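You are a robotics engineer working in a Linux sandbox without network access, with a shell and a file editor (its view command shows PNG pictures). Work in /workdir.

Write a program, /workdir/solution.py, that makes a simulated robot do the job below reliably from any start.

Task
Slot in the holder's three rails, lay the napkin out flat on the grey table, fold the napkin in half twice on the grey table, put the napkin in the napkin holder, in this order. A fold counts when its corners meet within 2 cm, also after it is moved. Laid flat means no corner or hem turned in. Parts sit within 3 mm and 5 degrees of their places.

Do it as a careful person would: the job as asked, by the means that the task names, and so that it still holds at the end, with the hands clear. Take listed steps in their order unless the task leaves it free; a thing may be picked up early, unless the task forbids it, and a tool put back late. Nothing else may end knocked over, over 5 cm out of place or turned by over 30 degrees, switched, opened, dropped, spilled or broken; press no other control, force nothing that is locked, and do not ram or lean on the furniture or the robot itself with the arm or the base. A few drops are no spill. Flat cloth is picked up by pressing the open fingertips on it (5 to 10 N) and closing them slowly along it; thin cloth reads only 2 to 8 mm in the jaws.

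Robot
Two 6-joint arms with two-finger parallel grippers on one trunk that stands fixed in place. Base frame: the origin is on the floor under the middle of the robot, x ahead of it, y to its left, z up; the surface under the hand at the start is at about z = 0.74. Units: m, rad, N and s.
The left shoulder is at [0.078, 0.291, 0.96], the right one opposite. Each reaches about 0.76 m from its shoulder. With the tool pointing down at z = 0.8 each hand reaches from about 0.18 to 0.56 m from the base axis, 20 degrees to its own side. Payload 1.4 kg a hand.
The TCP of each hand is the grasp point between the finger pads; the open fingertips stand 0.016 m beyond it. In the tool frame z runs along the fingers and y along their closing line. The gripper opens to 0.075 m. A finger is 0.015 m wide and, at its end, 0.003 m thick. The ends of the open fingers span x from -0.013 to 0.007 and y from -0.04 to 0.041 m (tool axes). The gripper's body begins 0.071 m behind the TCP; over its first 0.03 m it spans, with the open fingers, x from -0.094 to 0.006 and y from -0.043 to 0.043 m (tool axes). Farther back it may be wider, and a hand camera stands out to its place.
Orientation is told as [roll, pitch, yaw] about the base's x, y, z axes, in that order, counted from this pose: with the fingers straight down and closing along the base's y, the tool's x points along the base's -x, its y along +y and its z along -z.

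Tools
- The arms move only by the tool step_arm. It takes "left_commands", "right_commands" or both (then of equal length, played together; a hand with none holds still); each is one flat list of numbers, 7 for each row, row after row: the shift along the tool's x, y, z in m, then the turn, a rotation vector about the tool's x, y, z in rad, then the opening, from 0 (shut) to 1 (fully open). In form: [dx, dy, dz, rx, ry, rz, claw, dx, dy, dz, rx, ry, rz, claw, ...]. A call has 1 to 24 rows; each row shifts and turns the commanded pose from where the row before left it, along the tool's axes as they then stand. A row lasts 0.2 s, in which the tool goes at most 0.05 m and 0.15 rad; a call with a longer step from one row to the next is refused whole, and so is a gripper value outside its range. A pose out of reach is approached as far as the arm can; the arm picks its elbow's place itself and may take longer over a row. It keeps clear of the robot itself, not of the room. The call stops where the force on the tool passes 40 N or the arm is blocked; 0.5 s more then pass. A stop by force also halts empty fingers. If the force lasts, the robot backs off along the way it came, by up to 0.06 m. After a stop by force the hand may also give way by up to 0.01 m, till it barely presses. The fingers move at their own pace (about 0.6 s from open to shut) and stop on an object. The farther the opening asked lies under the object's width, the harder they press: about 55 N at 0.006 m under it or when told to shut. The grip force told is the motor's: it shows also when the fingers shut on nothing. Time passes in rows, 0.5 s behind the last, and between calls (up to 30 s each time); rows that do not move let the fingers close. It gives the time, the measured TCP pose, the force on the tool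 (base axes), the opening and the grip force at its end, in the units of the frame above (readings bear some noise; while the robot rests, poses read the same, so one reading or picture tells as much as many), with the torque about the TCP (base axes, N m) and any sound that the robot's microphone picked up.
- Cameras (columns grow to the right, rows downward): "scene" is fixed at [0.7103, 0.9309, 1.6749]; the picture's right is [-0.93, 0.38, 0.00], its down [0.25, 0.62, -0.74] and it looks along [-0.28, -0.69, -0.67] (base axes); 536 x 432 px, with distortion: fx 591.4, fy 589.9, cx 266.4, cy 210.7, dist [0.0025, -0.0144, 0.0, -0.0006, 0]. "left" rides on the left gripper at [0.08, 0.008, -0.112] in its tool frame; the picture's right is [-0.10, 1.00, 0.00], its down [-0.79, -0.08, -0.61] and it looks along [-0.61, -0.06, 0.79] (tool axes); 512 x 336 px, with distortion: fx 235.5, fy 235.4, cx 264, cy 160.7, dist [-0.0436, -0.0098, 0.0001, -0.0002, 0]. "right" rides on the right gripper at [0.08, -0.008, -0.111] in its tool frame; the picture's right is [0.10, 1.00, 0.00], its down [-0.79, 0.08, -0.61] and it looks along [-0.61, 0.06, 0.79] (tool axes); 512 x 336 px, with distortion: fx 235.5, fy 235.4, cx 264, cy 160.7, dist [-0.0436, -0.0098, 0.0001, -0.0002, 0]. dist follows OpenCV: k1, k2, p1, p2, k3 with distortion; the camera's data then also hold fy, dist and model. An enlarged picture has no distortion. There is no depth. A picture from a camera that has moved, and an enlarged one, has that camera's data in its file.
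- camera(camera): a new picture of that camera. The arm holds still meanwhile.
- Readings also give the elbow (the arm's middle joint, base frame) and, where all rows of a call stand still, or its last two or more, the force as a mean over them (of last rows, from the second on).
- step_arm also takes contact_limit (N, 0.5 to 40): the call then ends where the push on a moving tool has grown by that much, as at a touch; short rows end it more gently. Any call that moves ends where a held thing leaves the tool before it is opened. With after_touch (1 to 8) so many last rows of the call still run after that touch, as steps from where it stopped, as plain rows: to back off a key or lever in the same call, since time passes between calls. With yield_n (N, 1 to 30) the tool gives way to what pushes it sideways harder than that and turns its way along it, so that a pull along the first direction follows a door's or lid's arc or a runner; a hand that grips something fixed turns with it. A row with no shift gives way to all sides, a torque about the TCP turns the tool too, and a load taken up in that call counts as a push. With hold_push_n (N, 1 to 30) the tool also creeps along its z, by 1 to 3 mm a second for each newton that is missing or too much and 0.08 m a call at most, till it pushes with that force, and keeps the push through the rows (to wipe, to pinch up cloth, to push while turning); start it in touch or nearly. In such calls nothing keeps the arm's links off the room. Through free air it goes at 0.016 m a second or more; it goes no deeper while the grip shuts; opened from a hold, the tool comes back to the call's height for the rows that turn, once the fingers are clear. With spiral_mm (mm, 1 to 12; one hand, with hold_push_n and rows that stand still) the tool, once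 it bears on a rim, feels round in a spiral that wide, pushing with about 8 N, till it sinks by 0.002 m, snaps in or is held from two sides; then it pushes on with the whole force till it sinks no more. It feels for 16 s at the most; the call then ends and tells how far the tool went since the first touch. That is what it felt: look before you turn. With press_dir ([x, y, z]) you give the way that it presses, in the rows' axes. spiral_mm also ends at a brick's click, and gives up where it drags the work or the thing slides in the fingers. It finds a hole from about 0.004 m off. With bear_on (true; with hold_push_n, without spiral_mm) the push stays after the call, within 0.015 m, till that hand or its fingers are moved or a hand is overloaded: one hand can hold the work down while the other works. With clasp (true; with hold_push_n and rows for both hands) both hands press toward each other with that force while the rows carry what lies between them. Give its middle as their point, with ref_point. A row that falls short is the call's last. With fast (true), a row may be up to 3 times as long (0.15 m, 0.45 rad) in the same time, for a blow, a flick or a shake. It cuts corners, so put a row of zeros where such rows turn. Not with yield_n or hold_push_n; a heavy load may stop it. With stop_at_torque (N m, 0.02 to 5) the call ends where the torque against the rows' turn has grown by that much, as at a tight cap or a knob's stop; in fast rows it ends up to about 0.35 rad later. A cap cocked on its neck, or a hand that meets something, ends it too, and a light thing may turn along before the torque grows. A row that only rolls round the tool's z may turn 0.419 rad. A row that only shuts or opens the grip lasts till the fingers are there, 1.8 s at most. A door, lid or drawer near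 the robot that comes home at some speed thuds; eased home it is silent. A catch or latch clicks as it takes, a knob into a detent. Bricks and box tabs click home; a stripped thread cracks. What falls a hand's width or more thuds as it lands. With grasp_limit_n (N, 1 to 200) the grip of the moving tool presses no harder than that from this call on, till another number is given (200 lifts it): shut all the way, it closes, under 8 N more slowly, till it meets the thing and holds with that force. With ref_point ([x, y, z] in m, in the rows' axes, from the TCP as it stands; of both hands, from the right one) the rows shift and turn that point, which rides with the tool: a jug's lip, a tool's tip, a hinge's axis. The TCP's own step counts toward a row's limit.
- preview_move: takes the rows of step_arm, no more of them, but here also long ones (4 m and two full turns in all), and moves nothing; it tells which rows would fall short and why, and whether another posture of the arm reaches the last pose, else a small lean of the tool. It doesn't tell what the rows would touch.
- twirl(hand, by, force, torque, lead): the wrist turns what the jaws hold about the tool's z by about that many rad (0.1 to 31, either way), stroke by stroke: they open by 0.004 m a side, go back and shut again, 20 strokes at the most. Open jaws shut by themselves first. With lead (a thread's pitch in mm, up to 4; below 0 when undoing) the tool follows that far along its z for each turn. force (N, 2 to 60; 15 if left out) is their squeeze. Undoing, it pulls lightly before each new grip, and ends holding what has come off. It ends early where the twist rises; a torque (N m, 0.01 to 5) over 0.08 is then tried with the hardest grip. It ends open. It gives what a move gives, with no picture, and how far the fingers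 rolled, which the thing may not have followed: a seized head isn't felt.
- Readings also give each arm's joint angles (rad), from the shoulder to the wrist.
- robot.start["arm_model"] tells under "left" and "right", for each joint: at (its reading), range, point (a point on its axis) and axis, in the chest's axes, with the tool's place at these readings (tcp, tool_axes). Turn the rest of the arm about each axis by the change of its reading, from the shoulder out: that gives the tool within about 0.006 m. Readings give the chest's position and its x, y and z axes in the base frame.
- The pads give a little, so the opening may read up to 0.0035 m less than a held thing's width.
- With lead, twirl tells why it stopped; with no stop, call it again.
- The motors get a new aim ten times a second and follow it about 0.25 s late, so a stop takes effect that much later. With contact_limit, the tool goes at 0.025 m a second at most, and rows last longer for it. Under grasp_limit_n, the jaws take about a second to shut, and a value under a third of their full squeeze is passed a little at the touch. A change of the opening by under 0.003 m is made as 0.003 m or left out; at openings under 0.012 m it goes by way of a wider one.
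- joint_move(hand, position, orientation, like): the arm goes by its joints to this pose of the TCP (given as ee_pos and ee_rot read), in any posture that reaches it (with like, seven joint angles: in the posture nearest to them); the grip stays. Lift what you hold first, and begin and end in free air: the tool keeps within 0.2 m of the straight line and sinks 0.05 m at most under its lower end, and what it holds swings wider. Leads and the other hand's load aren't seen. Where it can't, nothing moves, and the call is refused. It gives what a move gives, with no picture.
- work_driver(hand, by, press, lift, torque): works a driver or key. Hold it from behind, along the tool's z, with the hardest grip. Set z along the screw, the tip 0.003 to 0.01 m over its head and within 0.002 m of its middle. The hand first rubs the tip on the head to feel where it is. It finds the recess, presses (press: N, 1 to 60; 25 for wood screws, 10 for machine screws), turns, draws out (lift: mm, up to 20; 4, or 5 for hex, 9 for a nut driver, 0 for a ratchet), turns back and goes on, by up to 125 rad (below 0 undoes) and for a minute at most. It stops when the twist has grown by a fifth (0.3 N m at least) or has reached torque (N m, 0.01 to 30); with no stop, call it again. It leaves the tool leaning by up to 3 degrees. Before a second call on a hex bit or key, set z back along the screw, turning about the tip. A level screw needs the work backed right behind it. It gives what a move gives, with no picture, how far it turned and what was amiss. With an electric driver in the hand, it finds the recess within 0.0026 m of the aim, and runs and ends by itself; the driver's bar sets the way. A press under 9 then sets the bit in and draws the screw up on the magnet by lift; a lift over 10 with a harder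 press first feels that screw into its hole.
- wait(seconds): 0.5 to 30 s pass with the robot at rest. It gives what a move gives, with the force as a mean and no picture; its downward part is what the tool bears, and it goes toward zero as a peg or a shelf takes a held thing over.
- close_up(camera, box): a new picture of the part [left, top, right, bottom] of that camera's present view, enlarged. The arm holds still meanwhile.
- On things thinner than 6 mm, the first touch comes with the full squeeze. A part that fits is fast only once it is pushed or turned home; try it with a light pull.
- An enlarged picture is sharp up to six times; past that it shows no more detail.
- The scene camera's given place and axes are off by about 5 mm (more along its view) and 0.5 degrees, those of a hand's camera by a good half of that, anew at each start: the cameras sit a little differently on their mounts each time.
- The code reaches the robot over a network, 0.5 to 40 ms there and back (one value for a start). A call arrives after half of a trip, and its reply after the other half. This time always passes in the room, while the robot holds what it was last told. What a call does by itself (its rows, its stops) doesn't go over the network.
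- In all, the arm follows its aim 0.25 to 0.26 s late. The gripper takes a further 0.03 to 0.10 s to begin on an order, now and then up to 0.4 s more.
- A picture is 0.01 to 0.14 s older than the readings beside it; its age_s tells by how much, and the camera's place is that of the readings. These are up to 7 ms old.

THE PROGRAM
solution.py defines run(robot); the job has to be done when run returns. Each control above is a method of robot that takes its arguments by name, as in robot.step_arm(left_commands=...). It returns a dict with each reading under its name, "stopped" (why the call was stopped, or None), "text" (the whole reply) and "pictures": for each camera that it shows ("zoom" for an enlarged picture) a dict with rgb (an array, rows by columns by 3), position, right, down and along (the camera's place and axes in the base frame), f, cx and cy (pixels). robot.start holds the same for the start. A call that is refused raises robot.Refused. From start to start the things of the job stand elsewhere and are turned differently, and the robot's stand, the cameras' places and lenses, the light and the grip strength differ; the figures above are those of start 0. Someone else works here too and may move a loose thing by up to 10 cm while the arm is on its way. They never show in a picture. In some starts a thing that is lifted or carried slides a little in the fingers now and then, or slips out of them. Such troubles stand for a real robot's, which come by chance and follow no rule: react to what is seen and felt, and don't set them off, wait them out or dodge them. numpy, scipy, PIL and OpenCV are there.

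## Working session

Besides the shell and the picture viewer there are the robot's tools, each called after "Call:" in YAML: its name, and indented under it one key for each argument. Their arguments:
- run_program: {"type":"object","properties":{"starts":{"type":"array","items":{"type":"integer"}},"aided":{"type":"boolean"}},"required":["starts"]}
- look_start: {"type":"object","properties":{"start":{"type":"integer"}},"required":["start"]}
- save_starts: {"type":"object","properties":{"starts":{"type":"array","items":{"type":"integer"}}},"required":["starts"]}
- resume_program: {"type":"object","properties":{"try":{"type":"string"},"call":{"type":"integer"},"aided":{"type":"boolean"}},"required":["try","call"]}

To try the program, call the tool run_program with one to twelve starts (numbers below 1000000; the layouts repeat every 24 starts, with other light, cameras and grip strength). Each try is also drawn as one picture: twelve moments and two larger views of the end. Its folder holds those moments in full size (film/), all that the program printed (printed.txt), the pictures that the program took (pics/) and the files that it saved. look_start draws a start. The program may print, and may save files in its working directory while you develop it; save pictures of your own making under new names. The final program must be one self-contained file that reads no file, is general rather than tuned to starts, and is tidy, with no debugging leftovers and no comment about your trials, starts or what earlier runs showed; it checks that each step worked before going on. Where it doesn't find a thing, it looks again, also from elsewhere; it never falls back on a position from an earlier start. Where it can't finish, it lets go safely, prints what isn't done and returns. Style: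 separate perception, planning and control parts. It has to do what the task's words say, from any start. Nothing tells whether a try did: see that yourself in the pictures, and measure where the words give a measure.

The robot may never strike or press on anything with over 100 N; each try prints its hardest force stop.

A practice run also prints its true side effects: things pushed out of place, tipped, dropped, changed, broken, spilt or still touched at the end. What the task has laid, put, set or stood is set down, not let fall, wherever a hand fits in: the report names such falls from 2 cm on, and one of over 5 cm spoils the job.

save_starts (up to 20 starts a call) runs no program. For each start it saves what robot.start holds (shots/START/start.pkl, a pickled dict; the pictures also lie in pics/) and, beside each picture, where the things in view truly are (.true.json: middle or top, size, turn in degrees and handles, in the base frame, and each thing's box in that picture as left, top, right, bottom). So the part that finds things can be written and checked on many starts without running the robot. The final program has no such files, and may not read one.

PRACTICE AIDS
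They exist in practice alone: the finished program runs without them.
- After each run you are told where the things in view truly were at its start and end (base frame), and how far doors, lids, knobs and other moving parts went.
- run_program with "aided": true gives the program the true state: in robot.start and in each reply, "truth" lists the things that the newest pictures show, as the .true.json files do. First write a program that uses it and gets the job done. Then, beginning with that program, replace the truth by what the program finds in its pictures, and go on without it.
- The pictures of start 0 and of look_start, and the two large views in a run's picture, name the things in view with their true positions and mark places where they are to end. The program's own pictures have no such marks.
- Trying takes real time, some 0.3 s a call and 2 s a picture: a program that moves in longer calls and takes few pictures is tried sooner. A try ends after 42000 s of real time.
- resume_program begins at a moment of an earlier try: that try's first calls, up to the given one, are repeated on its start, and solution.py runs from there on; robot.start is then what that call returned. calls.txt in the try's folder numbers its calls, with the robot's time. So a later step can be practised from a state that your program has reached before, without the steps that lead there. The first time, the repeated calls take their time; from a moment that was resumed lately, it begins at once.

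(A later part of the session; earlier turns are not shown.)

```bash
cd /workdir && cat parts/p72* parts/p78* exp_turn.py expc.py
```

```text
# =============================================================================
# The job: handling cloth
# =============================================================================

def tilted(pose, angle):
    """The pose with one finger lowered and the other raised."""
    return pose.turned(angle * unit(np.cross(pose.R[:, 1], UP)), pose @ FINGERTIP)


class ClothHands:
    """Pinches, lifts and lays the napkin."""

    PRESS = 8.0
    HOLDS = 0.0006

    def __init__(self, bench):
        self.bench, self.rig = bench, bench.rig

    def holding(self):
        return [arm for arm in self.bench.arms if arm.opening == 0 and arm.width > self.HOLDS]

    def touch_down(self, poses):
        """Lowers the fingertips from just over the table onto it. Gives the poses at the height where they stand."""
        for depth in (0.006, 0.014):
            down = {arm: Way(pose.shifted(-depth * UP)) for arm, pose in poses.items()
                    if depth < 0.01 or arm.miss[2] > -0.003}
            if down and not self.rig.move(down, speed=0.006, free=False):
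                break
        for arm in poses:
            arm.stay()
        return {arm: tip_pose(arm.tip, pose.R) for arm, pose in poses.items()}

    def rock(self, standing, on_table=()):
        """Presses the standing fingertips down, and rocks them till both bear."""
        self.rig.move(*[{arm: Way(tilted(pose, 0.01 * part), push=-self.PRESS * UP) for arm, pose in standing.items()}
                        for part in (1.0, 1.1, -1.0, -1.1, 0.0, 0.1)], speed=0.05, free=False)
        for arm in standing:
            log('  pressed', arm.name, ((arm.tip - standing[arm] @ FINGERTIP) * 1000).round(1), 'tilt %.1f' % np.degrees(arm.pose.R[2, 1]))  #DEV
            if arm in on_table:
                self.bench.calibration.add_touch(arm, TABLE_Z + 0.001)
            arm.stay()
            arm.lead[:3] = 0.0

    def pinch(self, poses, opening, on_table=(), within=np.inf, sweep=(0.0, 0.0, 0.0)):
        """Presses the open fingertips on the cloth, and shuts them while the hands shift by sweep.

        Gives the arms that hold none."""
        rig = self.rig
        if not rig.move({arm: Way(pose.shifted(0.015 * UP), opening) for arm, pose in poses.items()}, speed=0.025, settle=0.002):
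            self.withdraw(poses)
            return list(poses)
        standing = self.touch_down(poses)
        slips = {arm: at_height(standing[arm].p - pose.p, 0.0) for arm, pose in poses.items()}
        log('  slips', {a.name: (s @ poses[a].R[:, 1] * 1000).round(1) for a, s in slips.items()})  #DEV
        if any(abs(slips[arm] @ pose.R[:, 1]) > within for arm, pose in poses.items()):
            rig.move({arm: Way(arm.goal.shifted(0.012 * UP)) for arm in poses}, speed=0.012)
            rig.move({arm: Way(pose.shifted(0.015 * UP - slips[arm])) for arm, pose in poses.items()}, speed=0.025, settle=0.002)
            standing = self.touch_down({arm: pose.shifted(-slips[arm]) for arm, pose in poses.items()})
            log('  slips', {a.name: ((standing[a].p - p.p) @ p.R[:, 1] * 1000).round(1) for a, p in poses.items()})  #DEV
        self.rock(standing, on_table)
        ends = {arm: arm.goal.shifted(sweep) for arm in poses}
        for press in self.PRESS * np.array([0.9, 0.4, 0.1, -0.1]):
            done = rig.move({arm: Way(end, 0.0, -press * UP) for arm, end in ends.items()},
                            *[{arm: Way(push=-(press - less) * UP) for arm in poses} for less in (0.4, 0.8)],
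                            speed=0.009, free=False)
            if done and all(arm.squeeze > 30 or arm.width < self.HOLDS for arm in poses):
                break
        rig.move({arm: Way(arm.goal.shifted(0.012 * UP)) for arm in poses}, speed=0.012)
        peep(rig, 'shut', poses)  #DEV
        log('  widths', {a.name: a.width for a in poses}, opening)  #DEV
        return [arm for arm in poses if arm not in self.holding()]

    def unpinch(self, arms, opening):
        """Undoes a pinch: the fingertips press the cloth flat again as they open."""
        self.rig.move({arm: Way(arm.goal.shifted(-0.012 * UP), push=-4.0 * UP) for arm in arms},
                      {arm: Way(opening=opening, push=-4.2 * UP) for arm in arms}, speed=0.009, free=False)
        self.withdraw(arms)

    def withdraw(self, arms):
        for arm in arms:
            arm.stay()
        self.rig.move({arm: Way(arm.goal.shifted(0.015 * UP)) for arm in arms},
                      {arm: Way(backed_off(arm.goal.shifted(0.04 * UP), 0.04)) for arm in arms}, speed=0.025)

    def let_go(self, arms, opening=0.04):
        self.rig.move({arm: Way(arm.goal.shifted(0.001 * UP), opening) for arm in arms},
                      *[{arm: Way(arm.goal.shifted(rise * UP)) for arm in arms} for rise in (0.002, 0.004)], speed=0.025)
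        self.withdraw(arms)

    def draw_out(self, poses, ahead):
        """Sets pinches down at these poses and opens them under pressure, so that the finger ahead draws the pleat flat."""
        rig = self.rig
        rig.move({arm: Way(pose.shifted(0.006 * UP)) for arm, pose in poses.items()}, speed=0.012, free=False)
        standing = self.touch_down(poses)
        peep(rig, 'stood', poses)  #DEV
        rig.move(*[{arm: Way(pose.turned(0.03 * np.cross(UP, ahead), pose @ FINGERTIP).shifted(opening / 2 * ahead), opening, pull * ahead - 5 * UP)
                    for arm, pose in standing.items()} for opening, pull in ((0.0, 1.5), (0.05, 2.0))], speed=0.009, free=False)
        peep(rig, 'half', poses); log('  drawn', {a.name: ((a.tip - p @ FINGERTIP) @ ahead * 1000).round(1).item() for a, p in standing.items()})  #DEV
        self.rock({arm: tip_pose(arm.tip, pose.R) for arm, pose in poses.items()})
        rig.move({arm: Way(arm.goal.shifted(0.01 * ahead), JAW_TRAVEL, -0.8 * self.PRESS * UP) for arm in poses}, speed=0.009, free=False)
        peep(rig, 'drawn', poses)  #DEV
        self.withdraw(poses)

    def slide(self, spots, motion):
        """Presses the open fingertips on one of these spots, and slides the cloth by a motion. Tells whether a hand could."""
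        plan = plan_slide(self.bench.arms, spots, motion, self.bench.holder)
        log('SLIDE', plan and (plan[0].name, (plan[1][0] @ FINGERTIP).round(3), (plan[1][-1] @ FINGERTIP).round(3), round(motion.yaw, 2)))  #DEV
        if plan is None:
            return False
        arm, poses = plan
        self.bench.rest([self.rig.other(arm)])
        self.bench.travel({arm: hovering(poses[0])}, 0.065)
        self.rig.go(arm, poses[0].shifted(0.015 * UP), speed=0.025, settle=0.003)
        self.rock(self.touch_down({arm: poses[0]}))
        slip = arm.tip - poses[0] @ FINGERTIP
        self.rig.move(*[{arm: Way(pose.shifted(slip), push=-6.0 * UP)} for pose in poses[1:]], speed=0.012, free=False)
        self.withdraw([arm])
        return True

    @staticmethod
    def abreast(yaws, middle, across, span, tilt=0.0):
        """The leg that holds the hands so far apart about a middle; across points to the left hand.

        tilt leans the fingers away from the robot. They lean toward each other as the span and the arms' reach need it."""
        leg = {}
        for arm, yaw in yaws.items():
            tip = middle + arm.side * span / 2 * across
            lean = np.clip(max(4 * (0.28 - span), 9 * (norm((tip - arm.chain.base)[:2]) - 0.485)), 0.0, 0.6)
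            leg[arm] = Way(tip_pose(tip, rot(-tilt * across) @ tool_axes(yaw, -arm.side * lean * across)))
        return leg

    def stretch(self, yaws, middle, across, span, most):
        """Draws the hands apart till the cloth between them is taut. Gives that span."""
        left, right = self.rig.left, self.rig.right
        reached = (left.tip - right.tip) @ across
        while span < most and len(self.holding()) == 2:
            span, before = min(span + 0.015, most), reached
            self.rig.move(self.abreast(yaws, middle, across, span), speed=0.015, free=False)
            reached = (left.tip - right.tip) @ across
            log(f'  stretch {span:.3f} reached {reached:.3f}', left.width, right.width)  #DEV
            if reached < span - 0.014 or reached < min(span - 0.006, before + 0.008):
                return reached - 0.004
        return span


class Folder:
    """Folds the napkin in half: pinches up its middle line, lifts that, and lays both halves down behind it."""

    TILT = 0.5
    HALF = NAPKIN_SIDE / 2 - 0.001

    def __init__(self, bench):
        self.bench, self.rig, self.hands = bench, bench.rig, ClothHands(bench)

    def look_over(self, arm, sheet, yaw, z):
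        """The sheet, which stands so high, as this arm's camera sees it from above. None if it is not there."""
        pose = view_pose(arm, sheet.frame.p - (sheet.half[1] - 0.08) * direction(yaw), yaw, 0.3, 0.25)
        if pose is None:
            return sheet
        self.bench.travel({arm: pose}, JAW_TRAVEL)
        DEV['tag'] = 'over'  #DEV
        points = sheet.outline_in(Sight(self.rig.look(arm.name), z))
        seen = sheet.fitted(points) if len(points) > 150 else None
        if seen: log('  over', arm.name, len(points), ((sheet.frame.inverse() @ seen.frame).p * 1000).round(1), round(seen.frame.yaw - sheet.frame.yaw, 3), (seen.half * 2000).round())  #DEV
        return seen if seen is not None and norm(seen.frame.p - sheet.frame.p) < 0.04 else None

    def find_middle(self, arm, sheet, pose):
        """Where the middle line ends on this arm's side: it looks at both corners, with the hand standing as in pose.

        The sheet's x runs across the middle line. Gives None if it sees neither corner."""
        side, found = np.sign((sheet.frame.inverse() @ pose.p)[1]), []
        seen = self.look_over(arm, sheet, tool_yaw(pose), TABLE_Z + 0.002)
        if seen is None:
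            return None
        for run in (0.13, 0.1, 0.07, 0.04, 0.0):
            raised = carry_pose(pose @ FINGERTIP + (0.1 - 0.3 * run) * UP, tool_yaw(pose), np.clip(pose.R[:, 2] @ direction(tool_yaw(pose)), -0.3, 0.3))
            hovers = {end: arm.chain.solve(raised.shifted(end * run * sheet.frame.R[:, 0]))[0] for end in (-1, 1)}
            if all(arm.chain.off_stand(q) > 0.035 for q in hovers.values()):
                break
        for end, q in hovers.items():
            self.bench.travel({arm: arm.chain.forward(q)}, JAW_TRAVEL)
            DEV['tag'] = 'corner'  #DEV
            points = seen.outline_in(Sight(self.rig.look(arm.name)))
            points = points[np.linalg.norm(points - seen.at(end, side), axis=1) < 0.1]
            if len(points) > 70:
                found.append(seen.fitted(points, 1e-4).at(end, side) - end * self.HALF * seen.frame.R[:, 0])
            log('  corner', arm.name, end, run, len(points), ((found[-1] - sheet.at(0, side)) @ sheet.frame.R * 1000).round(1) if found else '')  #DEV
        return np.mean(found, axis=0) if found else None

    def lay(self, arms, crease, bite, approach):
        """Lifts the pinched line and draws it down to the pose crease, whose x points at the hems.

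        bite is how far the cloth reaches up between the fingers. approach lists distances from the end, each with a height."""
        rig = self.rig
        across = heading(arms[0].tip - arms[1].tip) + np.pi / 2 if len(arms) == 2 else heading(arms[0].pose.R[:, 1])
        line = flat_pose(at_height(np.mean([arm.tip for arm in arms], axis=0), TABLE_Z + 0.012), crease.yaw + wrap(across - crease.yaw, np.pi))
        holds = {arm: line.inverse() @ tip_pose(at_height(arm.tip, (arm.goal @ FINGERTIP)[2]), arm.pose.R) for arm in arms}

        def station(back, height, tilt=self.TILT):
            """Each hand tilts toward the hems as near to tilt as it can."""
            tilts = sorted(np.arange(-3, 12) * 0.1, key=lambda other: abs(other - tilt))
            poses = {arm: [crease @ Pose([bite + back, 0.0, height], rot([0.0, -each, 0.0])) @ hold for each in tilts] for arm, hold in holds.items()}
            return {arm: Way(next((pose for pose in poses[arm] if can_hold(arm, pose)), poses[arm][0])) for arm in arms}

        top = station(*approach[0])
        rig.move(*[{arm: Way(arching(line @ hold, top[arm].pose, part, up)) for arm, hold in holds.items()}
                   for part, up in ((0.0, 0.35), (0.15, 0.7), (0.4, 1.0), (0.7, 1.0), (1.0, 1.0))], speed=0.02)
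        zoom(rig, 'z-lifted', crease @ [0.25, 0, 0.13]); log('  widths', [a.width for a in arms])  #DEV
        rig.move(*[station(*place) for place in (*approach[1:], (0.012, 0.025), (-0.003, 0.012))], speed=0.015, settle=0.003)
        zoom(rig, 'z-laid', crease @ [0.08, 0, 0]); log('  widths', [a.width for a in arms])  #DEV
        rig.move({arm: Way(opening=0.018) for arm in arms},
                 station(-0.007, 0.012), station(-bite - 0.005, 0.02, 0.2), station(-bite, 0.08, 0.1), speed=0.012)

    def fold(self, sheet, crease, insets, opening, least):
        """Folds the sheet across its x, so that the crease lies at this pose. Jaws that hold all its layers read least or more.

        Tells whether it got hold of the sheet."""
        rig, holder = self.rig, self.bench.holder
        ends = sorted((sheet.at(0, side) for side in (-1, 1)), key=lambda end: end[0] - end[1])
        insets = dict(zip((rig.left, rig.right), (inset * unit(sheet.frame.p - end) for inset, end in zip(insets, ends))))
        poses = plan_line({arm: end + inset for end, (arm, inset) in zip(ends, insets.items())}, holder)
        if poses is None:
            log('FOLD no plan')  #DEV
            return False
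        for arm, pose in poses.items():
            self.bench.rest([rig.other(arm)])
            middle = self.find_middle(arm, sheet, pose)
            if middle is None:
                log('FOLD no middle')  #DEV
                return False
            poses[arm] = tip_pose(middle + insets[arm], pose.R)
        log('FOLD', {a.name: (p @ FINGERTIP).round(3).tolist() + [round(tool_yaw(p), 2), round(float(np.arccos(-p.R[2, 2])), 2)] for a, p in poses.items()})  #DEV
        self.bench.travel({arm: hovering(pose) for arm, pose in poses.items()}, opening)
        for _ in range(3):
            self.hands.pinch(poses, opening, within=0.0025)
            if all(arm.width >= least for arm in poses):
                zoom(rig, 'z-pinched', sheet.frame.p)  #DEV
                free = self.HALF - opening / 2
                self.lay(list(poses), crease, opening / 2, ((free + 0.12, free + 0.042), (free - 0.03, free - 0.015)))
                return True
            self.hands.unpinch(poses, opening)
            zoom(rig, 'z-unpinched', sheet.frame.p)  #DEV
        return False

    def fold_twice(self, sheet):
        """Gives the quarter, with its x pointing from the last crease to the hems. None if a fold did not come out right."""
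        bench, holder = self.bench, self.bench.holder
        half = flat_pose([0.425, min(holder.p[1] - 0.335, -0.14), TABLE_Z], -0.55)
        if not self.fold(sheet, half @ Pose([-self.HALF / 2, 0.0, 0.0]), (0.018, 0.018), 0.056, ClothHands.HOLDS):
            return None
        sheet = bench.check_sheet(half.p, HALVED)
        checkpoint(bench, f'fold1_{DEV["calls"]}'); fold_truth('FOLD1')  #DEV
        crease = flat_pose([0.32, min(holder.p[1] - 0.31, -0.16), TABLE_Z], 0.25)
        if sheet is None or not self.fold(sheet, crease, (0.018, 0.022), 0.074, 0.0021):
            return None
        sheet = bench.check_sheet(crease @ [self.HALF / 2, 0.0, 0.0], QUARTERED)
        checkpoint(bench, f'fold2_{DEV["calls"]}'); fold_truth('FOLD2')  #DEV
        return sheet

    def take_crease(self, arm, crease, bite):
        """Pins the folded napkin with one finger, bite inside the crease, and sweeps the crease up to it with the other."""
        opening, inward = bite + 0.016, crease.R[:, 0]
        pose = pinch_pose(arm, crease.p + (bite - opening / 2) * inward, crease.yaw - np.pi / 2, 0.0, self.bench.holder)[0]
        if pose is None:
            return False
        self.bench.travel({arm: hovering(pose)}, opening)
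        return not self.hands.pinch({arm: pose}, opening, within=0.003, sweep=opening / 2 * inward)

    def put_in_holder(self, sheet):
        """Turns the quarter's crease to the holder, and draws it in over the right rail. Tells whether it lies there, still folded."""
        bench, arm = self.bench, self.rig.left
        bench.look_at_holder(arm)
        beside = flat_pose([bench.holder.p[0] - 0.005, min(bench.holder.p[1] - 0.26, -0.06), TABLE_Z], bench.holder.yaw - np.pi / 2)
        for _ in range(3):
            motion = beside @ sheet.frame.inverse()
            if not self.hands.slide([sheet.at(-0.3, 0.3), sheet.frame.p], motion):
                return False
            sheet = self.look_over(arm, Sheet(beside, sheet.half), -0.7, TABLE_Z + 0.01)
            zoom(self.rig, 'z-slid', beside.p)  #DEV
            if sheet is None:
                return False
            if abs(sheet.frame.p[0] - beside.p[0]) < 0.012 and abs(wrap(sheet.frame.yaw - beside.yaw)) < 0.15:
                break
        if not self.take_crease(arm, flat_pose(sheet.at(-1, 0), sheet.frame.yaw), 0.048):
            return False
        zoom(self.rig, 'z-taken', sheet.frame.p)  #DEV
        self.lay([arm], bench.holder @ flat_pose([0.0, 0.088, BASE_TOP], -np.pi / 2), 0.04, ((0.2, 0.068), (0.11, 0.062)))
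        sheet = bench.check_sheet(bench.holder @ [0.0, 0.0, BASE_TOP], QUARTERED)
        checkpoint(bench, f'put_{DEV["calls"]}'); fold_truth('PUT')  #DEV
        return sheet is not None and np.abs(bench.holder.inverse() @ sheet.frame.p)[:2].max() < 0.03
@guarded
def run(robot):
    b,extra=restore(Bench,robot,'/workdir/runs/064_start114/ck_half.pkl'); DEV['limit']=600
    f=Folder(b); h=f.hands; rig=b.rig; L,R=rig.left,rig.right
    al=-.6; u=direction(al); v=direction(al+np.pi/2)
    def shot(tag,arms=(L,R)): DEV['peep']=True; peep(rig,tag,arms); DEV['peep']=False; zoom(rig,tag,AL-.08*v+.08*u+.03*UP,.15); log('w',L.width,R.width,[((c-AL)@np.c_[u,v,UP]*1000).round().astype(int).tolist() for c in corners_true()])
    AL,AR=np.array([.3793,.0177,.74]),np.array([.3723,.0213,.74]); C=AR-.165*v
    de=.4; s=direction(al+np.pi/2-de); op=.052; pin=C+.027*u+.032*v
    p=carry_pose(pin-op/2*s,heading(s)+np.pi/2,0)
    b.travel({R:hovering(p)},op); h.pinch({R:p},op,within=.003,sweep=op/2*s)
    def Rp(height,along=0,t=.8): return tip_pose(pin+height*UP+along*v,rot(t*u)@p.R)
    ax=scoop_axes(al-.55,.95,-1); op=.07; E=AL-.078*v-.035*u
    rig.move({R:Way(Rp(.075,0.005))},speed=.012)
    b.travel({L:low_pose(E+.06*UP+.04*v,ax,op)},op)
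    rig.move({L:Way(low_pose(E+.012*UP,ax,op),op)},speed=.025,settle=.002)
    st=h.touch_down({L:low_pose(E,ax,op)})[L]; log('touch',(st.p-low_pose(E,ax,op).p)*1000)
    st=Pose(at_height(low_pose(E,ax,op).p,st.p[2]+.003),ax); rig.move({L:Way(st)},speed=.012,settle=.002)
    shot('ready')
    rig.move({L:Way(st.shifted(.062*u))},speed=.01,free=False); shot('in')
    rig.move({L:Way(st.shifted(.066*u+.033*v)),R:Way(Rp(.035,-.003))},speed=.01,free=False); shot('aside')
    up=ax[:,1]*np.sign(ax[2,1])
    rig.move({L:Way(L.goal.shifted(-op/2*up+.006*UP),0.0)},{L:Way()},speed=.009,free=False); shot('shut')
    checkpoint(b,'scooped')
    T={L:at_height(L.tip,TABLE_Z),R:pin}; log('tips',(L.tip-AL)@np.c_[u,v],(R.tip-AR)@np.c_[u,v])
    def leg(x,z,t,y=0): return {a:Way(tip_pose(T[a]+(x-(T[a]-A0)@u)*u+y*v+z*UP,rot(-t*v)@tool_axes(al-a.side*np.pi/2,-a.side*ln*v))) for a,ln,A0 in ((L,.6,AL),(R,.75,AR))}
    rig.move(leg(.02,.07,.7),leg(0,.135,.3),speed=.012,free=False); shot('top')
    c=corners_true(); B=(c[1]+c[2])/2-AL; F=B@u; y=B@v+.003; log('F',F,y); d=.036
    rig.move(leg(F-.14,.122,0,y),leg(F-d-.045,.07,-.3,y),speed=.012,free=False); shot('mid')
    rig.move(leg(F-d,.018,-.5,y),speed=.012,free=False,settle=.002); shot('land')
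    rig.move({a:Way(opening=.02) for a in (L,R)},leg(F-d+.002,.019,-.5,y),speed=.012,free=False); shot('open')
    rig.move({a:Way(a.goal.shifted(.04*u+.025*a.side*v+.005*UP)) for a in (L,R)},speed=.012,free=False)
    rig.move({a:Way(a.goal.shifted(.03*a.side*v+.06*UP)) for a in (L,R)},speed=.03,free=False); shot('done')
    b.rest([L,R]); zoom(rig,'end',AL-.08*v+.1*u,.12); fold_truth('FOLD2'); checkpoint(b,'quarter')
def scoop_axes(psi,th,side): return tool_axes(psi+side*np.pi/2,th*direction(psi))
def low_pose(low,axes,opening):
    up=axes[:,1]*np.sign(axes[2,1]); return tip_pose(low+(opening/2+0.003)*up,axes)
def guarded(f):
    def run(robot):
        try: f(robot)
        except KeyboardInterrupt: log('watchdog')
        except Exception:
            import traceback; log('ERROR',traceback.format_exc())
    return run
```

```bash
cd /workdir && cat parts/p74* parts/p70* parts/p90* parts/p05*
```

```text
class Spreader:
    """Lays the napkin out flat: takes two corners, lets it hang from them and draws it down on the table.

    A pinched hem keeps a curl toward its underside, and lands open only when that side comes up. So the hems are taken
    in turn, and every other round turns the napkin over."""

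    HANG, FREE = 0.32, NAPKIN_SIDE - Grip.CREST - 0.031
    FULL_SPAN = 0.285
    ACROSS = direction(np.pi / 2)
    ROUNDS = 40

    def __init__(self, bench, shun=()):
        self.bench, self.rig, self.hands = bench, bench.rig, ClothHands(bench)
        self.shun, self.turn_over, self.slides = list(shun), False, 0

    def lay_flat(self):
        """Gives the napkin as a sheet, once it lies flat."""
        bench, best, stale, stacked = self.bench, 0.0, 0, bool(self.shun)
        for _ in range(self.ROUNDS):
            DEV['round'] = _  #DEV
            sheet = bench.check_sheet(self.middle, SPREAD)
            if sheet is not None:
                checkpoint(bench, f'flat_{DEV["calls"]}')  #DEV
                return sheet
            DEV['tag'] = f'survey{_}'  #DEV
            napkin = bench.survey(self.middle)
            checkpoint(bench, f'round_{DEV["calls"]}')  #DEV
            if napkin is None or not napkin.found:
                raise Halt("the napkin was not found")
            share = napkin.area / NAPKIN_SIDE ** 2
            best, stale = (share, 0) if share > best + 0.04 else (best, stale + 1)
            log(f'AREA {share:.2f}')  #DEV
            afresh = stale > (5 if best < 0.75 else 11)
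            self.try_once(napkin, Grip.NARROW if share < 0.62 and (stale % 2 or stacked) else Grip.WIDE, afresh)
            best, stacked = best * (not afresh), stacked and self.slides > 0
            stale -= self.slides > 0
        raise Halt("the napkin is not laid out flat")

    @property
    def near(self):
        """How far ahead the near hem is to lie, for the left hand to reach the far one."""
        x, y, _ = self.bench.holder.p
        return max(np.interp(y, (0.15, 0.2), (0.22, 0.245)), x - TABLE_BEFORE + 0.008)

    @property
    def middle(self):
        return self.place(self.near + NAPKIN_SIDE / 2, 0.0)

    def place(self, x, height, width=NAPKIN_SIDE):
        """The middle of a hem that lies across the table, beside the holder."""
        return np.array([x, min(self.bench.holder.p[1] - BASE_HALF - 0.04, 0.04) - max(width, NAPKIN_SIDE) / 2, TABLE_Z + height])

    def aim(self, grips):
        """Hovers over the grips and finds their tips again from close by. Tells whether the cloth is still there."""
        self.bench.travel({grip.arm: hovering(grip.pose) for grip in grips}, JAW_TRAVEL)
        DEV['tag'] = 'hover'  #DEV
        for grip in grips:
            sight = Sight(self.rig.look(grip.arm.name))
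            region = np.linalg.norm(TABLE_CHART.points(TABLE_Z) - grip.point, axis=-1) < 0.06
            near = [corner for corner in sight.corners(region)
                    if norm(corner.point - grip.corner.point) < 0.04 and corner.inward @ grip.corner.inward > 0.6]
            corner = min(near, key=lambda c: c.flaw + 50 * norm(c.point - grip.corner.point), default=None)
            if corner is not None and corner.flaw < 3.5:
                log('  re-aim', grip.arm.name, ((corner.point - grip.corner.point) * 1000).round(), f'{grip.corner.flaw:.1f} -> {corner.flaw:.1f}')  #DEV
                corner.flaw = min(corner.flaw, grip.corner.flaw)
                grip.corner = corner
            if not grip.place(sight.cloth | ~sight.known & region, self.bench.holder):
                return False
        return True

    def take(self, grips):
        """Pinches the cloth at the grips. Gives those that hold it."""
        empty = grips
        for tilt in (0.0, 0.02, -0.02):
            if not empty or not self.aim(empty):
                break
            arms = self.hands.pinch({grip.arm: tilted(grip.pose, tilt) for grip in empty}, grips[0].opening,
                                    [grip.arm for grip in empty if grip.corner.flaw < 1.8])
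            empty = [grip for grip in empty if grip.arm in arms]
        return [grip for grip in grips if grip not in empty]

    def tow(self, arm):
        """Lets the napkin hang from one hand and lays it down across the table."""
        first, last = self.place(0.42, self.HANG) + 0.1 * self.ACROSS, self.place(0.42, 0.015) - 0.2 * self.ACROSS
        if arm is self.rig.left:
            first[1], last[1] = max(last[1], -0.22), first[1] + 0.03
        yaw = np.clip(tool_yaw(arm.goal), *np.sort([-1.6 * arm.side, 0.6 * arm.side]))
        self.rig.go(arm, arm.goal.shifted(max(0.0, TABLE_Z + 0.1 - arm.tip[2]) * UP))
        self.bench.rest([self.rig.other(arm)])
        self.bench.travel({arm: carry_pose(first, yaw)})
        self.rig.go(arm, carry_pose(last, yaw), speed=0.03)
        self.hands.let_go([arm], 0.04)

    def hang(self, grips, top):
        """Lifts both grips till the hem hangs across at top, and draws it taut. Gives the hands' yaws and span."""
        rig, hands = self.rig, self.hands
        begin = {grip.arm: tool_yaw(grip.pose) for grip in grips}
        yaws = {grip.arm: begin[grip.arm] + wrap(-grip.arm.side * np.pi / 2 - heading(grip.hem)) for grip in grips}
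        line, middle = rig.left.tip - rig.right.tip, at_height((rig.left.tip + rig.right.tip) / 2, TABLE_Z + 0.12)
        span = min(norm(line) - 0.005, 0.33)
        rig.move({arm: Way(arm.goal.shifted(0.08 * UP)) for arm in yaws},
                 *[hands.abreast({arm: begin[arm] + part * (yaws[arm] - begin[arm]) for arm in yaws}, middle + part * (top - middle),
                                 direction(heading(line) + part * wrap(np.pi / 2 - heading(line))), span + part * max(0.0, 0.18 - span))
                   for part in (0.25, 0.5, 0.75, 1.0)], speed=0.03)
        span = hands.stretch(yaws, top, self.ACROSS, max(span, 0.18), 0.4)
        zoom(rig, 'z-hang', top - 0.15 * UP, 0.2); log(f'HANG span {span:.3f} yaws {np.round(list(yaws.values()), 2)}')  #DEV
        return yaws, span

    def draw_down(self, yaws, span, stations):
        """Takes both hands through stations of x, height and tilt. Tells whether they still hold the napkin."""
        if len(self.hands.holding()) == 2:
            self.rig.move(*[self.hands.abreast(yaws, self.place(x, height, span + 0.025), self.ACROSS, span, tilt)
                            for x, height, tilt in stations], speed=0.025, free=False)
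        return len(self.hands.holding()) == 2

    def lay(self, grips, sense):
        """Draws the hanging napkin down on the table, away from the robot (sense 1) or toward it (-1).

        Gives where each hand landed, or None if one lost it."""
        if sense > 0:
            first, last, tilt = 0.205, self.near + self.FREE, 0.0
        else:
            first, last, tilt = self.near + 0.41, self.near + NAPKIN_SIDE - self.FREE - 0.03 * self.turn_over, 0.8
        yaws, span = self.hang(grips, self.place(first + 0.08 * sense, self.HANG))
        touched = (last - sense * (self.FREE - 0.03), self.FREE - 0.015, 0.7 * tilt)
        stations = [(first, self.FREE + 0.04, tilt), (first, self.FREE + 0.02, tilt), *np.linspace(touched, (last, 0.012, 0.45 * sense), 5)]
        if not self.draw_down(yaws, span, stations):
            return None
        ends, ahead = {arm: at_height(arm.tip, TABLE_Z) for arm in yaws}, sense * direction(0.0)
        poses = {arm: pinch_pose(arm, end + 0.04 * ahead, yaws[arm], 0.14, self.bench.holder)[0] for arm, end in ends.items()}
        if self.turn_over or None in poses.values() or not self.FULL_SPAN < span < NAPKIN_SIDE:
            log('  let go', [p is None for p in poses.values()])  #DEV
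            self.hands.let_go(list(yaws))
        else:
            DEV['peep'] = 'judge' in DEV; peep(self.rig, 'landed', yaws); log('FIX')  #DEV
            self.hands.draw_out({arm: pose.shifted(-0.035 * ahead) for arm, pose in poses.items()}, ahead)
            DEV['peep'] = False  #DEV
        return ends

    def try_once(self, napkin, opening, afresh):
        """Takes the napkin up and lays it down again; afresh, by one corner alone. Slides it nearer first where that pays."""
        bench, holder = self.bench, self.bench.holder
        hems = [] if afresh else likely_hems(napkin, self.shun)
        cost, grips = choose_grips(napkin, hems, bench.arms, holder, opening)
        log('  hems', [(round(c, 1), a.point[:2].round(2).tolist(), b.point[:2].round(2).tolist()) for c, a, b in hems[:3]], round(cost, 1))  #DEV
        if hems and cost > hems[0][0] + 1.2 and self.slides < 2:
            motion = bring_within_reach(napkin, *hems[0][1:], holder)
            if self.hands.slide(napkin.spots(unit(motion @ napkin.centre - napkin.centre)), motion):
                self.shun, self.slides = [(motion @ place, cost) for place, cost in self.shun], self.slides + 1
                return
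        grips, self.slides = grips or choose_tow(napkin, bench.arms, holder, opening, self.shun), 0
        if not grips:
            raise Halt("the napkin lies out of reach")
        sense = 1 if len(grips) == 2 and trails_near(grips, napkin) != self.turn_over else -1
        log('GRIPS', [(g.corner.point[:2].round(3).tolist(), round(g.corner.flaw, 1), round(float(g.cost), 2)) for g in grips], f"{'away' if sense > 0 else 'toward'}{'f' * self.turn_over}{'n' * (opening < .05)}{'*' * (len(grips) == 2 and hold_hem(grips))}:{corner_ids(grips)}")  #DEV
        bench.rest([self.rig.other(grips[0].arm)] if len(grips) == 1 else [])
        held = self.take(grips)
        if len(held) < len(grips) and (not held or napkin.area > 0.4 * NAPKIN_SIDE ** 2):
            log('TAKE failed')  #DEV
            for grip in held:
                self.hands.unpinch([grip.arm], opening)
            self.shun += [(grip.corner.point, 1.5) for grip in grips if grip not in held]
            return
        ends = self.lay(held, sense) if len(held) == 2 else None
        if ends is not None:
            self.shun, self.turn_over = [(end + [0.03 * sense, 0.0, 0.0], 2.0) for end in ends.values()], not self.turn_over
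            return
        for arm in self.hands.holding():
            log('TOW')  #DEV
            self.tow(arm)
        self.shun, self.turn_over = [], False


# =============================================================================
# The job: looking round
# =============================================================================

class Bench:
    """The robot at the table: gets about, looks, and keeps track of the holder."""

    TRAVEL_Z = TABLE_Z + 0.11

    def __init__(self, robot):
        self.rig = Rig(robot)
        self.arms = list(self.rig.arms.values())
        self.calibration = None
        self.slotted = []

    @property
    def holder(self):
        return self.calibration.holder

    @property
    def keep_out(self):
        """The part of the table's plan beyond the holder, where other pink things stand."""
        return TABLE_CHART.points(TABLE_Z)[..., 1] > self.holder.p[1] + BASE_HALF

    def travel(self, goals, opening=None, settle=0.0):
        """Takes the arms to these poses, rising clear of the table first. An arm that gets stuck draws off and tries again."""
        for _ in range(3):
            rise = {arm: Way(arm.goal.shifted((self.TRAVEL_Z - arm.tip[2]) * UP)) for arm in goals
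                    if arm.tip[2] < self.TRAVEL_Z - 0.03}
            joints = {arm: arm.chain.solve(rise[arm].pose, arm.goal_q)[0] if arm in rise else arm.goal_q for arm in self.arms}
            idle = [arm for arm in self.arms if arm.tip[2] > self.TRAVEL_Z - 0.03 and arm.opening > 0]
            swings = [{arm: Way(pose, opening if arm in goals else None, swing=True) for arm, pose in stage.items()}
                      for stage in plan_route(joints, goals, idle)]
            done = self.rig.move(*([rise] if rise else []), *swings, speed=0.04, free=False)
            if done or all(arm.pose.gap(pose)[0] < 0.03 and arm.pose.gap(pose)[1] < 0.2 for arm, pose in goals.items()):
                break
            log('  STUCK')  #DEV
            for arm in goals:
                room = at_height([0.36, 0.25 * arm.side], max(arm.tip[2], self.TRAVEL_Z))
                self.rig.go(arm, arm.goal.shifted(0.06 * unit(room - arm.tip)), free=False)
        for arm in goals:
            arm.stand_free()
        if settle:
            self.rig.settle(list(goals), settle)

    def rest(self, arms):
        away = {arm: rest_pose(arm) for arm in arms if norm(rest_pose(arm).p - arm.pose.p) > 0.03}
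        if away:
            self.travel(away)

    def sight_holder(self, arm, view, anew=False):
        """Measures the holder in a hand's picture; anew, it may have been moved. Gives its pose in that picture, or None."""
        guess, score = spot_holder(view, self.holder)
        if score < 0.1:
            return None
        seen, agree, spread = fit_holder(view, guess, np.r_[[0.02] * 3, [0.08] * 3],
                                         rails=[guess @ place for place in self.slotted], pearls=PEARLS if anew else ())
        log(f'  holder {arm.name} score {score:.2f} agree {agree}', len(DEBUG.get('pearls', ())))  #DEV
        if agree < (50 if anew else 90):
            return None
        if anew:
            self.calibration.forget_holder(seen)
        self.calibration.add_holder(arm, view, seen, spread)
        return seen

    def look_at_holder(self, arm, yaw=0.0):
        """Finds the holder again. Gives a picture of the whole of it, and its pose in that picture."""
        for turn in yaw + np.array([0.0, 0.0, 0.3, -0.3, 0.6]):
            pose = view_pose(arm, self.holder.p - 0.04 * direction(turn), turn, 0.36, 0.55)
            if pose is not None:
                self.travel({arm: pose}, JAW_TRAVEL)
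                view, before = self.rig.look(arm.name), self.holder
                seen = self.sight_holder(arm, view, anew=True)
                if seen is not None and norm(self.holder.p - before.p) < 0.025:
                    return view, seen
        raise Halt("the holder was lost from sight")

    def find_holder(self):
        """Finds the holder, and learns from pictures of it where the hands truly are."""
        DEV['tag'] = 'cal'  #DEV
        self.rest(self.arms)
        holder, score = max((spot_holder(self.rig.look(camera)) for camera in ("scene",) + HANDS), key=lambda s: s[1])
        if score < 0.15:
            raise Halt("the holder was not found")
        self.calibration = Calibration(self.arms, holder)
        for arm in (self.rig.right, self.rig.left):
            views = []
            for turn, height in ((0.0, 0.36), (1.3, 0.34), (0.7, 0.25), (-0.7, 0.25), (-1.4, 0.34)):
                pose = view_pose(arm, self.holder.p, heading(outward(arm, self.holder.p)) + turn * arm.side, height)
                if pose is not None:
                    self.travel({arm: pose})
                    views.append(self.rig.look(arm.name))
                    self.sight_holder(arm, views[-1])
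            self.calibration.add_fingertips(arm, views)
            if arm is self.rig.right:
                self.rest([arm])
        log('CAL', (self.calibration.state * 1000).round(0))  #DEV

    def check_sheet(self, near, half):
        """The napkin as a sheet, if it lies as a rectangle of these half sizes; else None."""
        self.rest(self.arms)
        DEV['tag'] = 'z-check'  #DEV
        layers = np.prod(SPREAD / half)
        found = measure_sheet(Sight(self.rig.zoom(near, 1.5 * half[0]), near[2] + 0.004 * layers - 0.003), half, self.keep_out)
        napkin_truth(f'check{layers:.0f}')  #DEV
        if found is None:
            return None
        sheet, faults = found
        log('SHEET', (sheet.frame.p[:2] * 1000).round(), round(sheet.frame.yaw, 2), (sheet.half * 2000).round(), 'corners', (faults[:4] * 1000).round(), 'rim', np.sort(faults[4:][np.isfinite(faults[4:])] * 1000)[::-1][:5].round(), 'unseen', np.isnan(faults).sum())  #DEV
        if 'judge' in DEV: return sheet if DEV['judge'](self, sheet, layers) else None  #DEV
        slack = 0.01 if layers == 1 else 0.02
        return sheet if np.abs(sheet.half - half).max() < slack / 2 + 0.001 and not (faults > slack).any() else None

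    def survey(self, near):
        """Looks at the napkin from both sides, and again where part of it was not seen."""
        rig, sights, napkin = self.rig, [], None
        goals = {arm: view_pose(arm, near + [0.0, 0.1 * arm.side, 0.0], -arm.side * np.pi / 2, 0.36, 0.5)
                 for arm in self.arms}
        for _ in range(5):
            goals = {arm: pose for arm, pose in goals.items() if pose is not None}
            if not goals:
                break
            self.travel(goals, JAW_TRAVEL)
            sights += [Sight(rig.look(arm.name)) for arm in goals]
            napkin = Napkin(sights, self.keep_out)
            if not napkin.found or len(napkin.unseen) < 40:
                break
            gap = napkin.unseen[np.linalg.norm(napkin.unseen - napkin.unseen.mean(axis=0), axis=1).argmin()]
            arm = rig.left if gap[1] > 0.05 else rig.right
            self.rest([rig.other(arm)])
            goals = {arm: view_pose(arm, gap, heading(outward(arm, gap)), 0.35)}
        return napkin


# =============================================================================
# The job: from start to end
# =============================================================================

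def stow_napkin(bench):
    """Lays the napkin flat, folds it twice and puts it in the holder. Starts over where a step goes wrong."""
    folder = Folder(bench)
    for _ in range(4):
        quarter = folder.fold_twice(Spreader(bench).lay_flat())
        if quarter is not None and folder.put_in_holder(quarter):
            return
    raise Halt("the napkin does not lie folded in the holder")


def stand_clear(bench):
    """Lowers what a hand still holds to the table, lets go of it, and takes both hands out of the way."""
    hands = ClothHands(bench)
    for arm in hands.holding():
        bench.rig.go(arm, arm.goal.shifted((TABLE_Z + 0.01 - arm.tip[2]) * UP), speed=0.01, free=False)
        hands.let_go([arm])
    bench.rest(bench.arms)


def run(robot):
    robot = Counted(robot); DEV['limit'] = 9000; DEV['truth'] = robot.start.get('truth')  #DEV
    bench = Bench(robot)
    try:
        bench.find_holder()
        RailFitter(bench).fit_all()
        stow_napkin(bench)
    except (Halt, robot.Refused) as trouble:
        print(f"Not done: {trouble}.")
    else:
        print("Done: the rails are slotted in and the folded napkin lies in the holder.")
    stand_clear(bench)
import sys, os, time, pickle  #DEV
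np.set_printoptions(precision=4, suppress=True, linewidth=190)  #DEV
DEV = dict(pics=[], t0=time.time(), file=None, truth=None, tag='')  #DEV
def log(*a):  #DEV
    if DEV['file'] is None: DEV['file'] = open('log.txt', 'a', buffering=1) if '/runs/' in os.getcwd() else sys.stdout  #DEV
    print(*a, file=DEV['file'])  #DEV
def record(rig, camera, picture, reply, view):  #DEV
    watch()  #DEV
    DEV['truth'] = reply.get('truth', DEV['truth']); n = len(DEV['pics']); DEV['pics'].append(n)  #DEV
    os.makedirs('rec', exist_ok=True)  #DEV
    pic = dict(picture); pic['rgb'] = cv2.imencode('.png', picture['rgb'][..., ::-1])[1]  #DEV
    pickle.dump(dict(pic=pic, cam=camera, tag=DEV['tag'], grey=rig.grey[camera], truth=reply.get('truth'), fingers=np.packbits(view.fingers), cal=(view.pose.p, view.pose.R), tools={h: (a.pose.p, a.pose.R) for h, a in rig.arms.items()}, qs={h: a.q for h, a in rig.arms.items()}, lead={h: a.lead for h, a in rig.arms.items()}, lag={h: a.aim_q - a.q for h, a in rig.arms.items()}, r={k: v for k, v in rig.reply.items() if k not in ('pictures', 'text', 'truth')}), open(f'rec/{n:03d}.pkl', 'wb'))  #DEV
    log(f'  pic {n} {camera} {DEV["tag"]}')  #DEV
def trace(rig, chunks):  #DEV
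    watch()  #DEV
    for l in rig.reply['text'].splitlines():  #DEV
        if not l.startswith(('left_', 'right_', 'time_s', 'chest', 'left joints allow', 'right joints allow', 'truth', 'stops so far')): log('    TEXT', l[:300])  #DEV
    for a, c in chunks.items(): log(f"    t={rig.reply['time_s']:.1f} real={time.time()-DEV['t0']:.0f} {a.name[0]} n={len(c)} tip={(a.tip*1000).round(1)} miss={(a.miss*1000).round(1)} rot={np.degrees(rotvec(a.goal.R@a.pose.R.T)).round(1)} lag={((a.aim_q-a.q)*1000).round(0)} F={rig.reply[a.name+'_wrist_force']} w={a.width} gf={a.squeeze} {rig.reply['stopped'] or ''}")  #DEV
def truth(name): return [t for t in DEV['truth'] if t['name'] == name]  #DEV
def start_number(): return int(os.getcwd().split('start')[-1].split('_')[0])  #DEV
DEV['limit'] = 1500  #DEV
def watch():  #DEV
    if '/runs/' in os.getcwd() and time.time() - DEV['t0'] > DEV['limit']: raise KeyboardInterrupt('watchdog')  #DEV
class Counted:  #DEV
    def __init__(s, robot, n=0): s.r = robot; s.start = robot.start; s.Refused = robot.Refused; DEV['calls'] = n  #DEV
    def __getattr__(s, k):  #DEV
        def f(**kw): r = getattr(s.r, k)(**kw); DEV['calls'] += 1; return r  #DEV
        return f  #DEV
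def checkpoint(b, name, **extra):  #DEV
    c = b.calibration; d = dict(start=b.rig.robot.start, calls=DEV['calls'], state=c.state, spread=c.spread, reply={k: v for k, v in b.rig.reply.items() if k != 'pictures'}, slotted=[(p.p, p.R) for p in b.slotted], extra=extra, arms={h: {k: getattr(a, k) for k in ('aim_q', 'goal_q', 'lead', 'push', 'opening', 'motors')} for h, a in b.rig.arms.items()})  #DEV
    pickle.dump(d, open(f'ck_{name}.pkl', 'wb')); log('CHECKPOINT', name, 'call', DEV['calls'])  #DEV
def restore(cls, robot, file):  #DEV
    DEV['t0'] = time.time(); d = pickle.load(open(file, 'rb')); r = Counted(robot, d['calls']); r.start = d['start']; b = cls(r)  #DEV
    b.calibration = c = Calibration(b.arms, Pose()); c.state, c.spread = d['state'], d['spread']; b.rig.read(d['reply']); b.slotted = [Pose(*p) for p in d['slotted']]  #DEV
    for h, a in b.rig.arms.items():  #DEV
        a.__dict__.update(d['arms'][h]); a.calibrate(c.state[c.part[a]][:6], c.state[c.part[a]][6:])  #DEV
    return b, d['extra']  #DEV
def napkin_truth(tag=''):  #DEV
    for t in (truth('napkin') if DEV['truth'] else [])[:1]:  #DEV
        oc = np.array(t['own_corners']); log('NAPKIN', tag, 'open', t['lies_open'], 'top', t['top_z'], (oc * 1000).round().astype(int).tolist(), 'sides', (np.linalg.norm(oc - np.roll(oc, 1, 0), axis=1) * 1000).round())  #DEV
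def rail_truth(rail, holder):  #DEV
    if not DEV['truth']: return  #DEV
    H = [t for t in truth('napkin holder') if 'centre' in t]; R = truth('rhinestone rail')  #DEV
    if not H or not R: return log('    truth: none')  #DEV
    H = flat_pose(at_height(H[0]['centre'], TABLE_Z), np.radians(H[0]['yaw'] + 90)); mine = holder.inverse() @ rail  #DEV
    t = min(R, key=lambda t: norm(H.inverse() @ t['centre'] - mine.p))  #DEV
    log('    truth: rail', ((H.inverse() @ t['centre']) * 1000).round(), 'yaw', t['yaw'], 'tilt', t['tilt'], t['foot_top_z'], 'believed', (mine.p * 1000).round(1), round(np.degrees(mine.yaw), 1), 'holder', H.p[:2], round(np.degrees(H.yaw)))  #DEV
def rails_truth():  #DEV
    H = [t for t in truth('napkin holder') if 'centre' in t] if DEV['truth'] else []  #DEV
    if not H: return None  #DEV
    H = flat_pose(at_height(H[0]['centre'], TABLE_Z), np.radians(H[0]['yaw'] + 90))  #DEV
    return [((H.inverse() @ t['centre']) * 1000).round().astype(int).tolist() + [t['tilt']] for t in truth('rhinestone rail')]  #DEV
def zoom(rig, tag, point, reach=.2): DEV['tag'] = tag; rig.zoom(np.array(point), reach); napkin_truth(tag)  #DEV
def corners_true(): t = truth('napkin') if DEV['truth'] else []; return np.array(t[0]['own_corners']) if t else None  #DEV
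def fold_truth(tag):  #DEV
    c = corners_true()  #DEV
    if c is not None: log(tag, 'xy gaps', np.sort(np.linalg.norm(c[:, None, :2] - c[None, :, :2], axis=-1)[np.triu_indices(4, 1)] * 1000).round())  #DEV
def peep(rig, tag, arms):  #DEV
    if DEV.get('peep') or not arms: DEV['tag'] = tag; [rig.look(c) for c in [a.name for a in arms] or ['scene']]  #DEV
def corner_ids(grips):  #DEV
    c = corners_true(); d = [np.linalg.norm((c - g.corner.point)[:, :2], axis=1) for g in grips] if c is not None else []  #DEV
    return ''.join(str(e.argmin()) if e.min() < .03 else 'abcd'[e.argmin()] if e.min() < .07 else '-' for e in d)  #DEV
def hold_hem(grips): return all(grip.at_corner and abs(wrap(tool_yaw(grip.pose) - heading(grip.hem), np.pi)) < 0.4 for grip in grips)  #DEV
```

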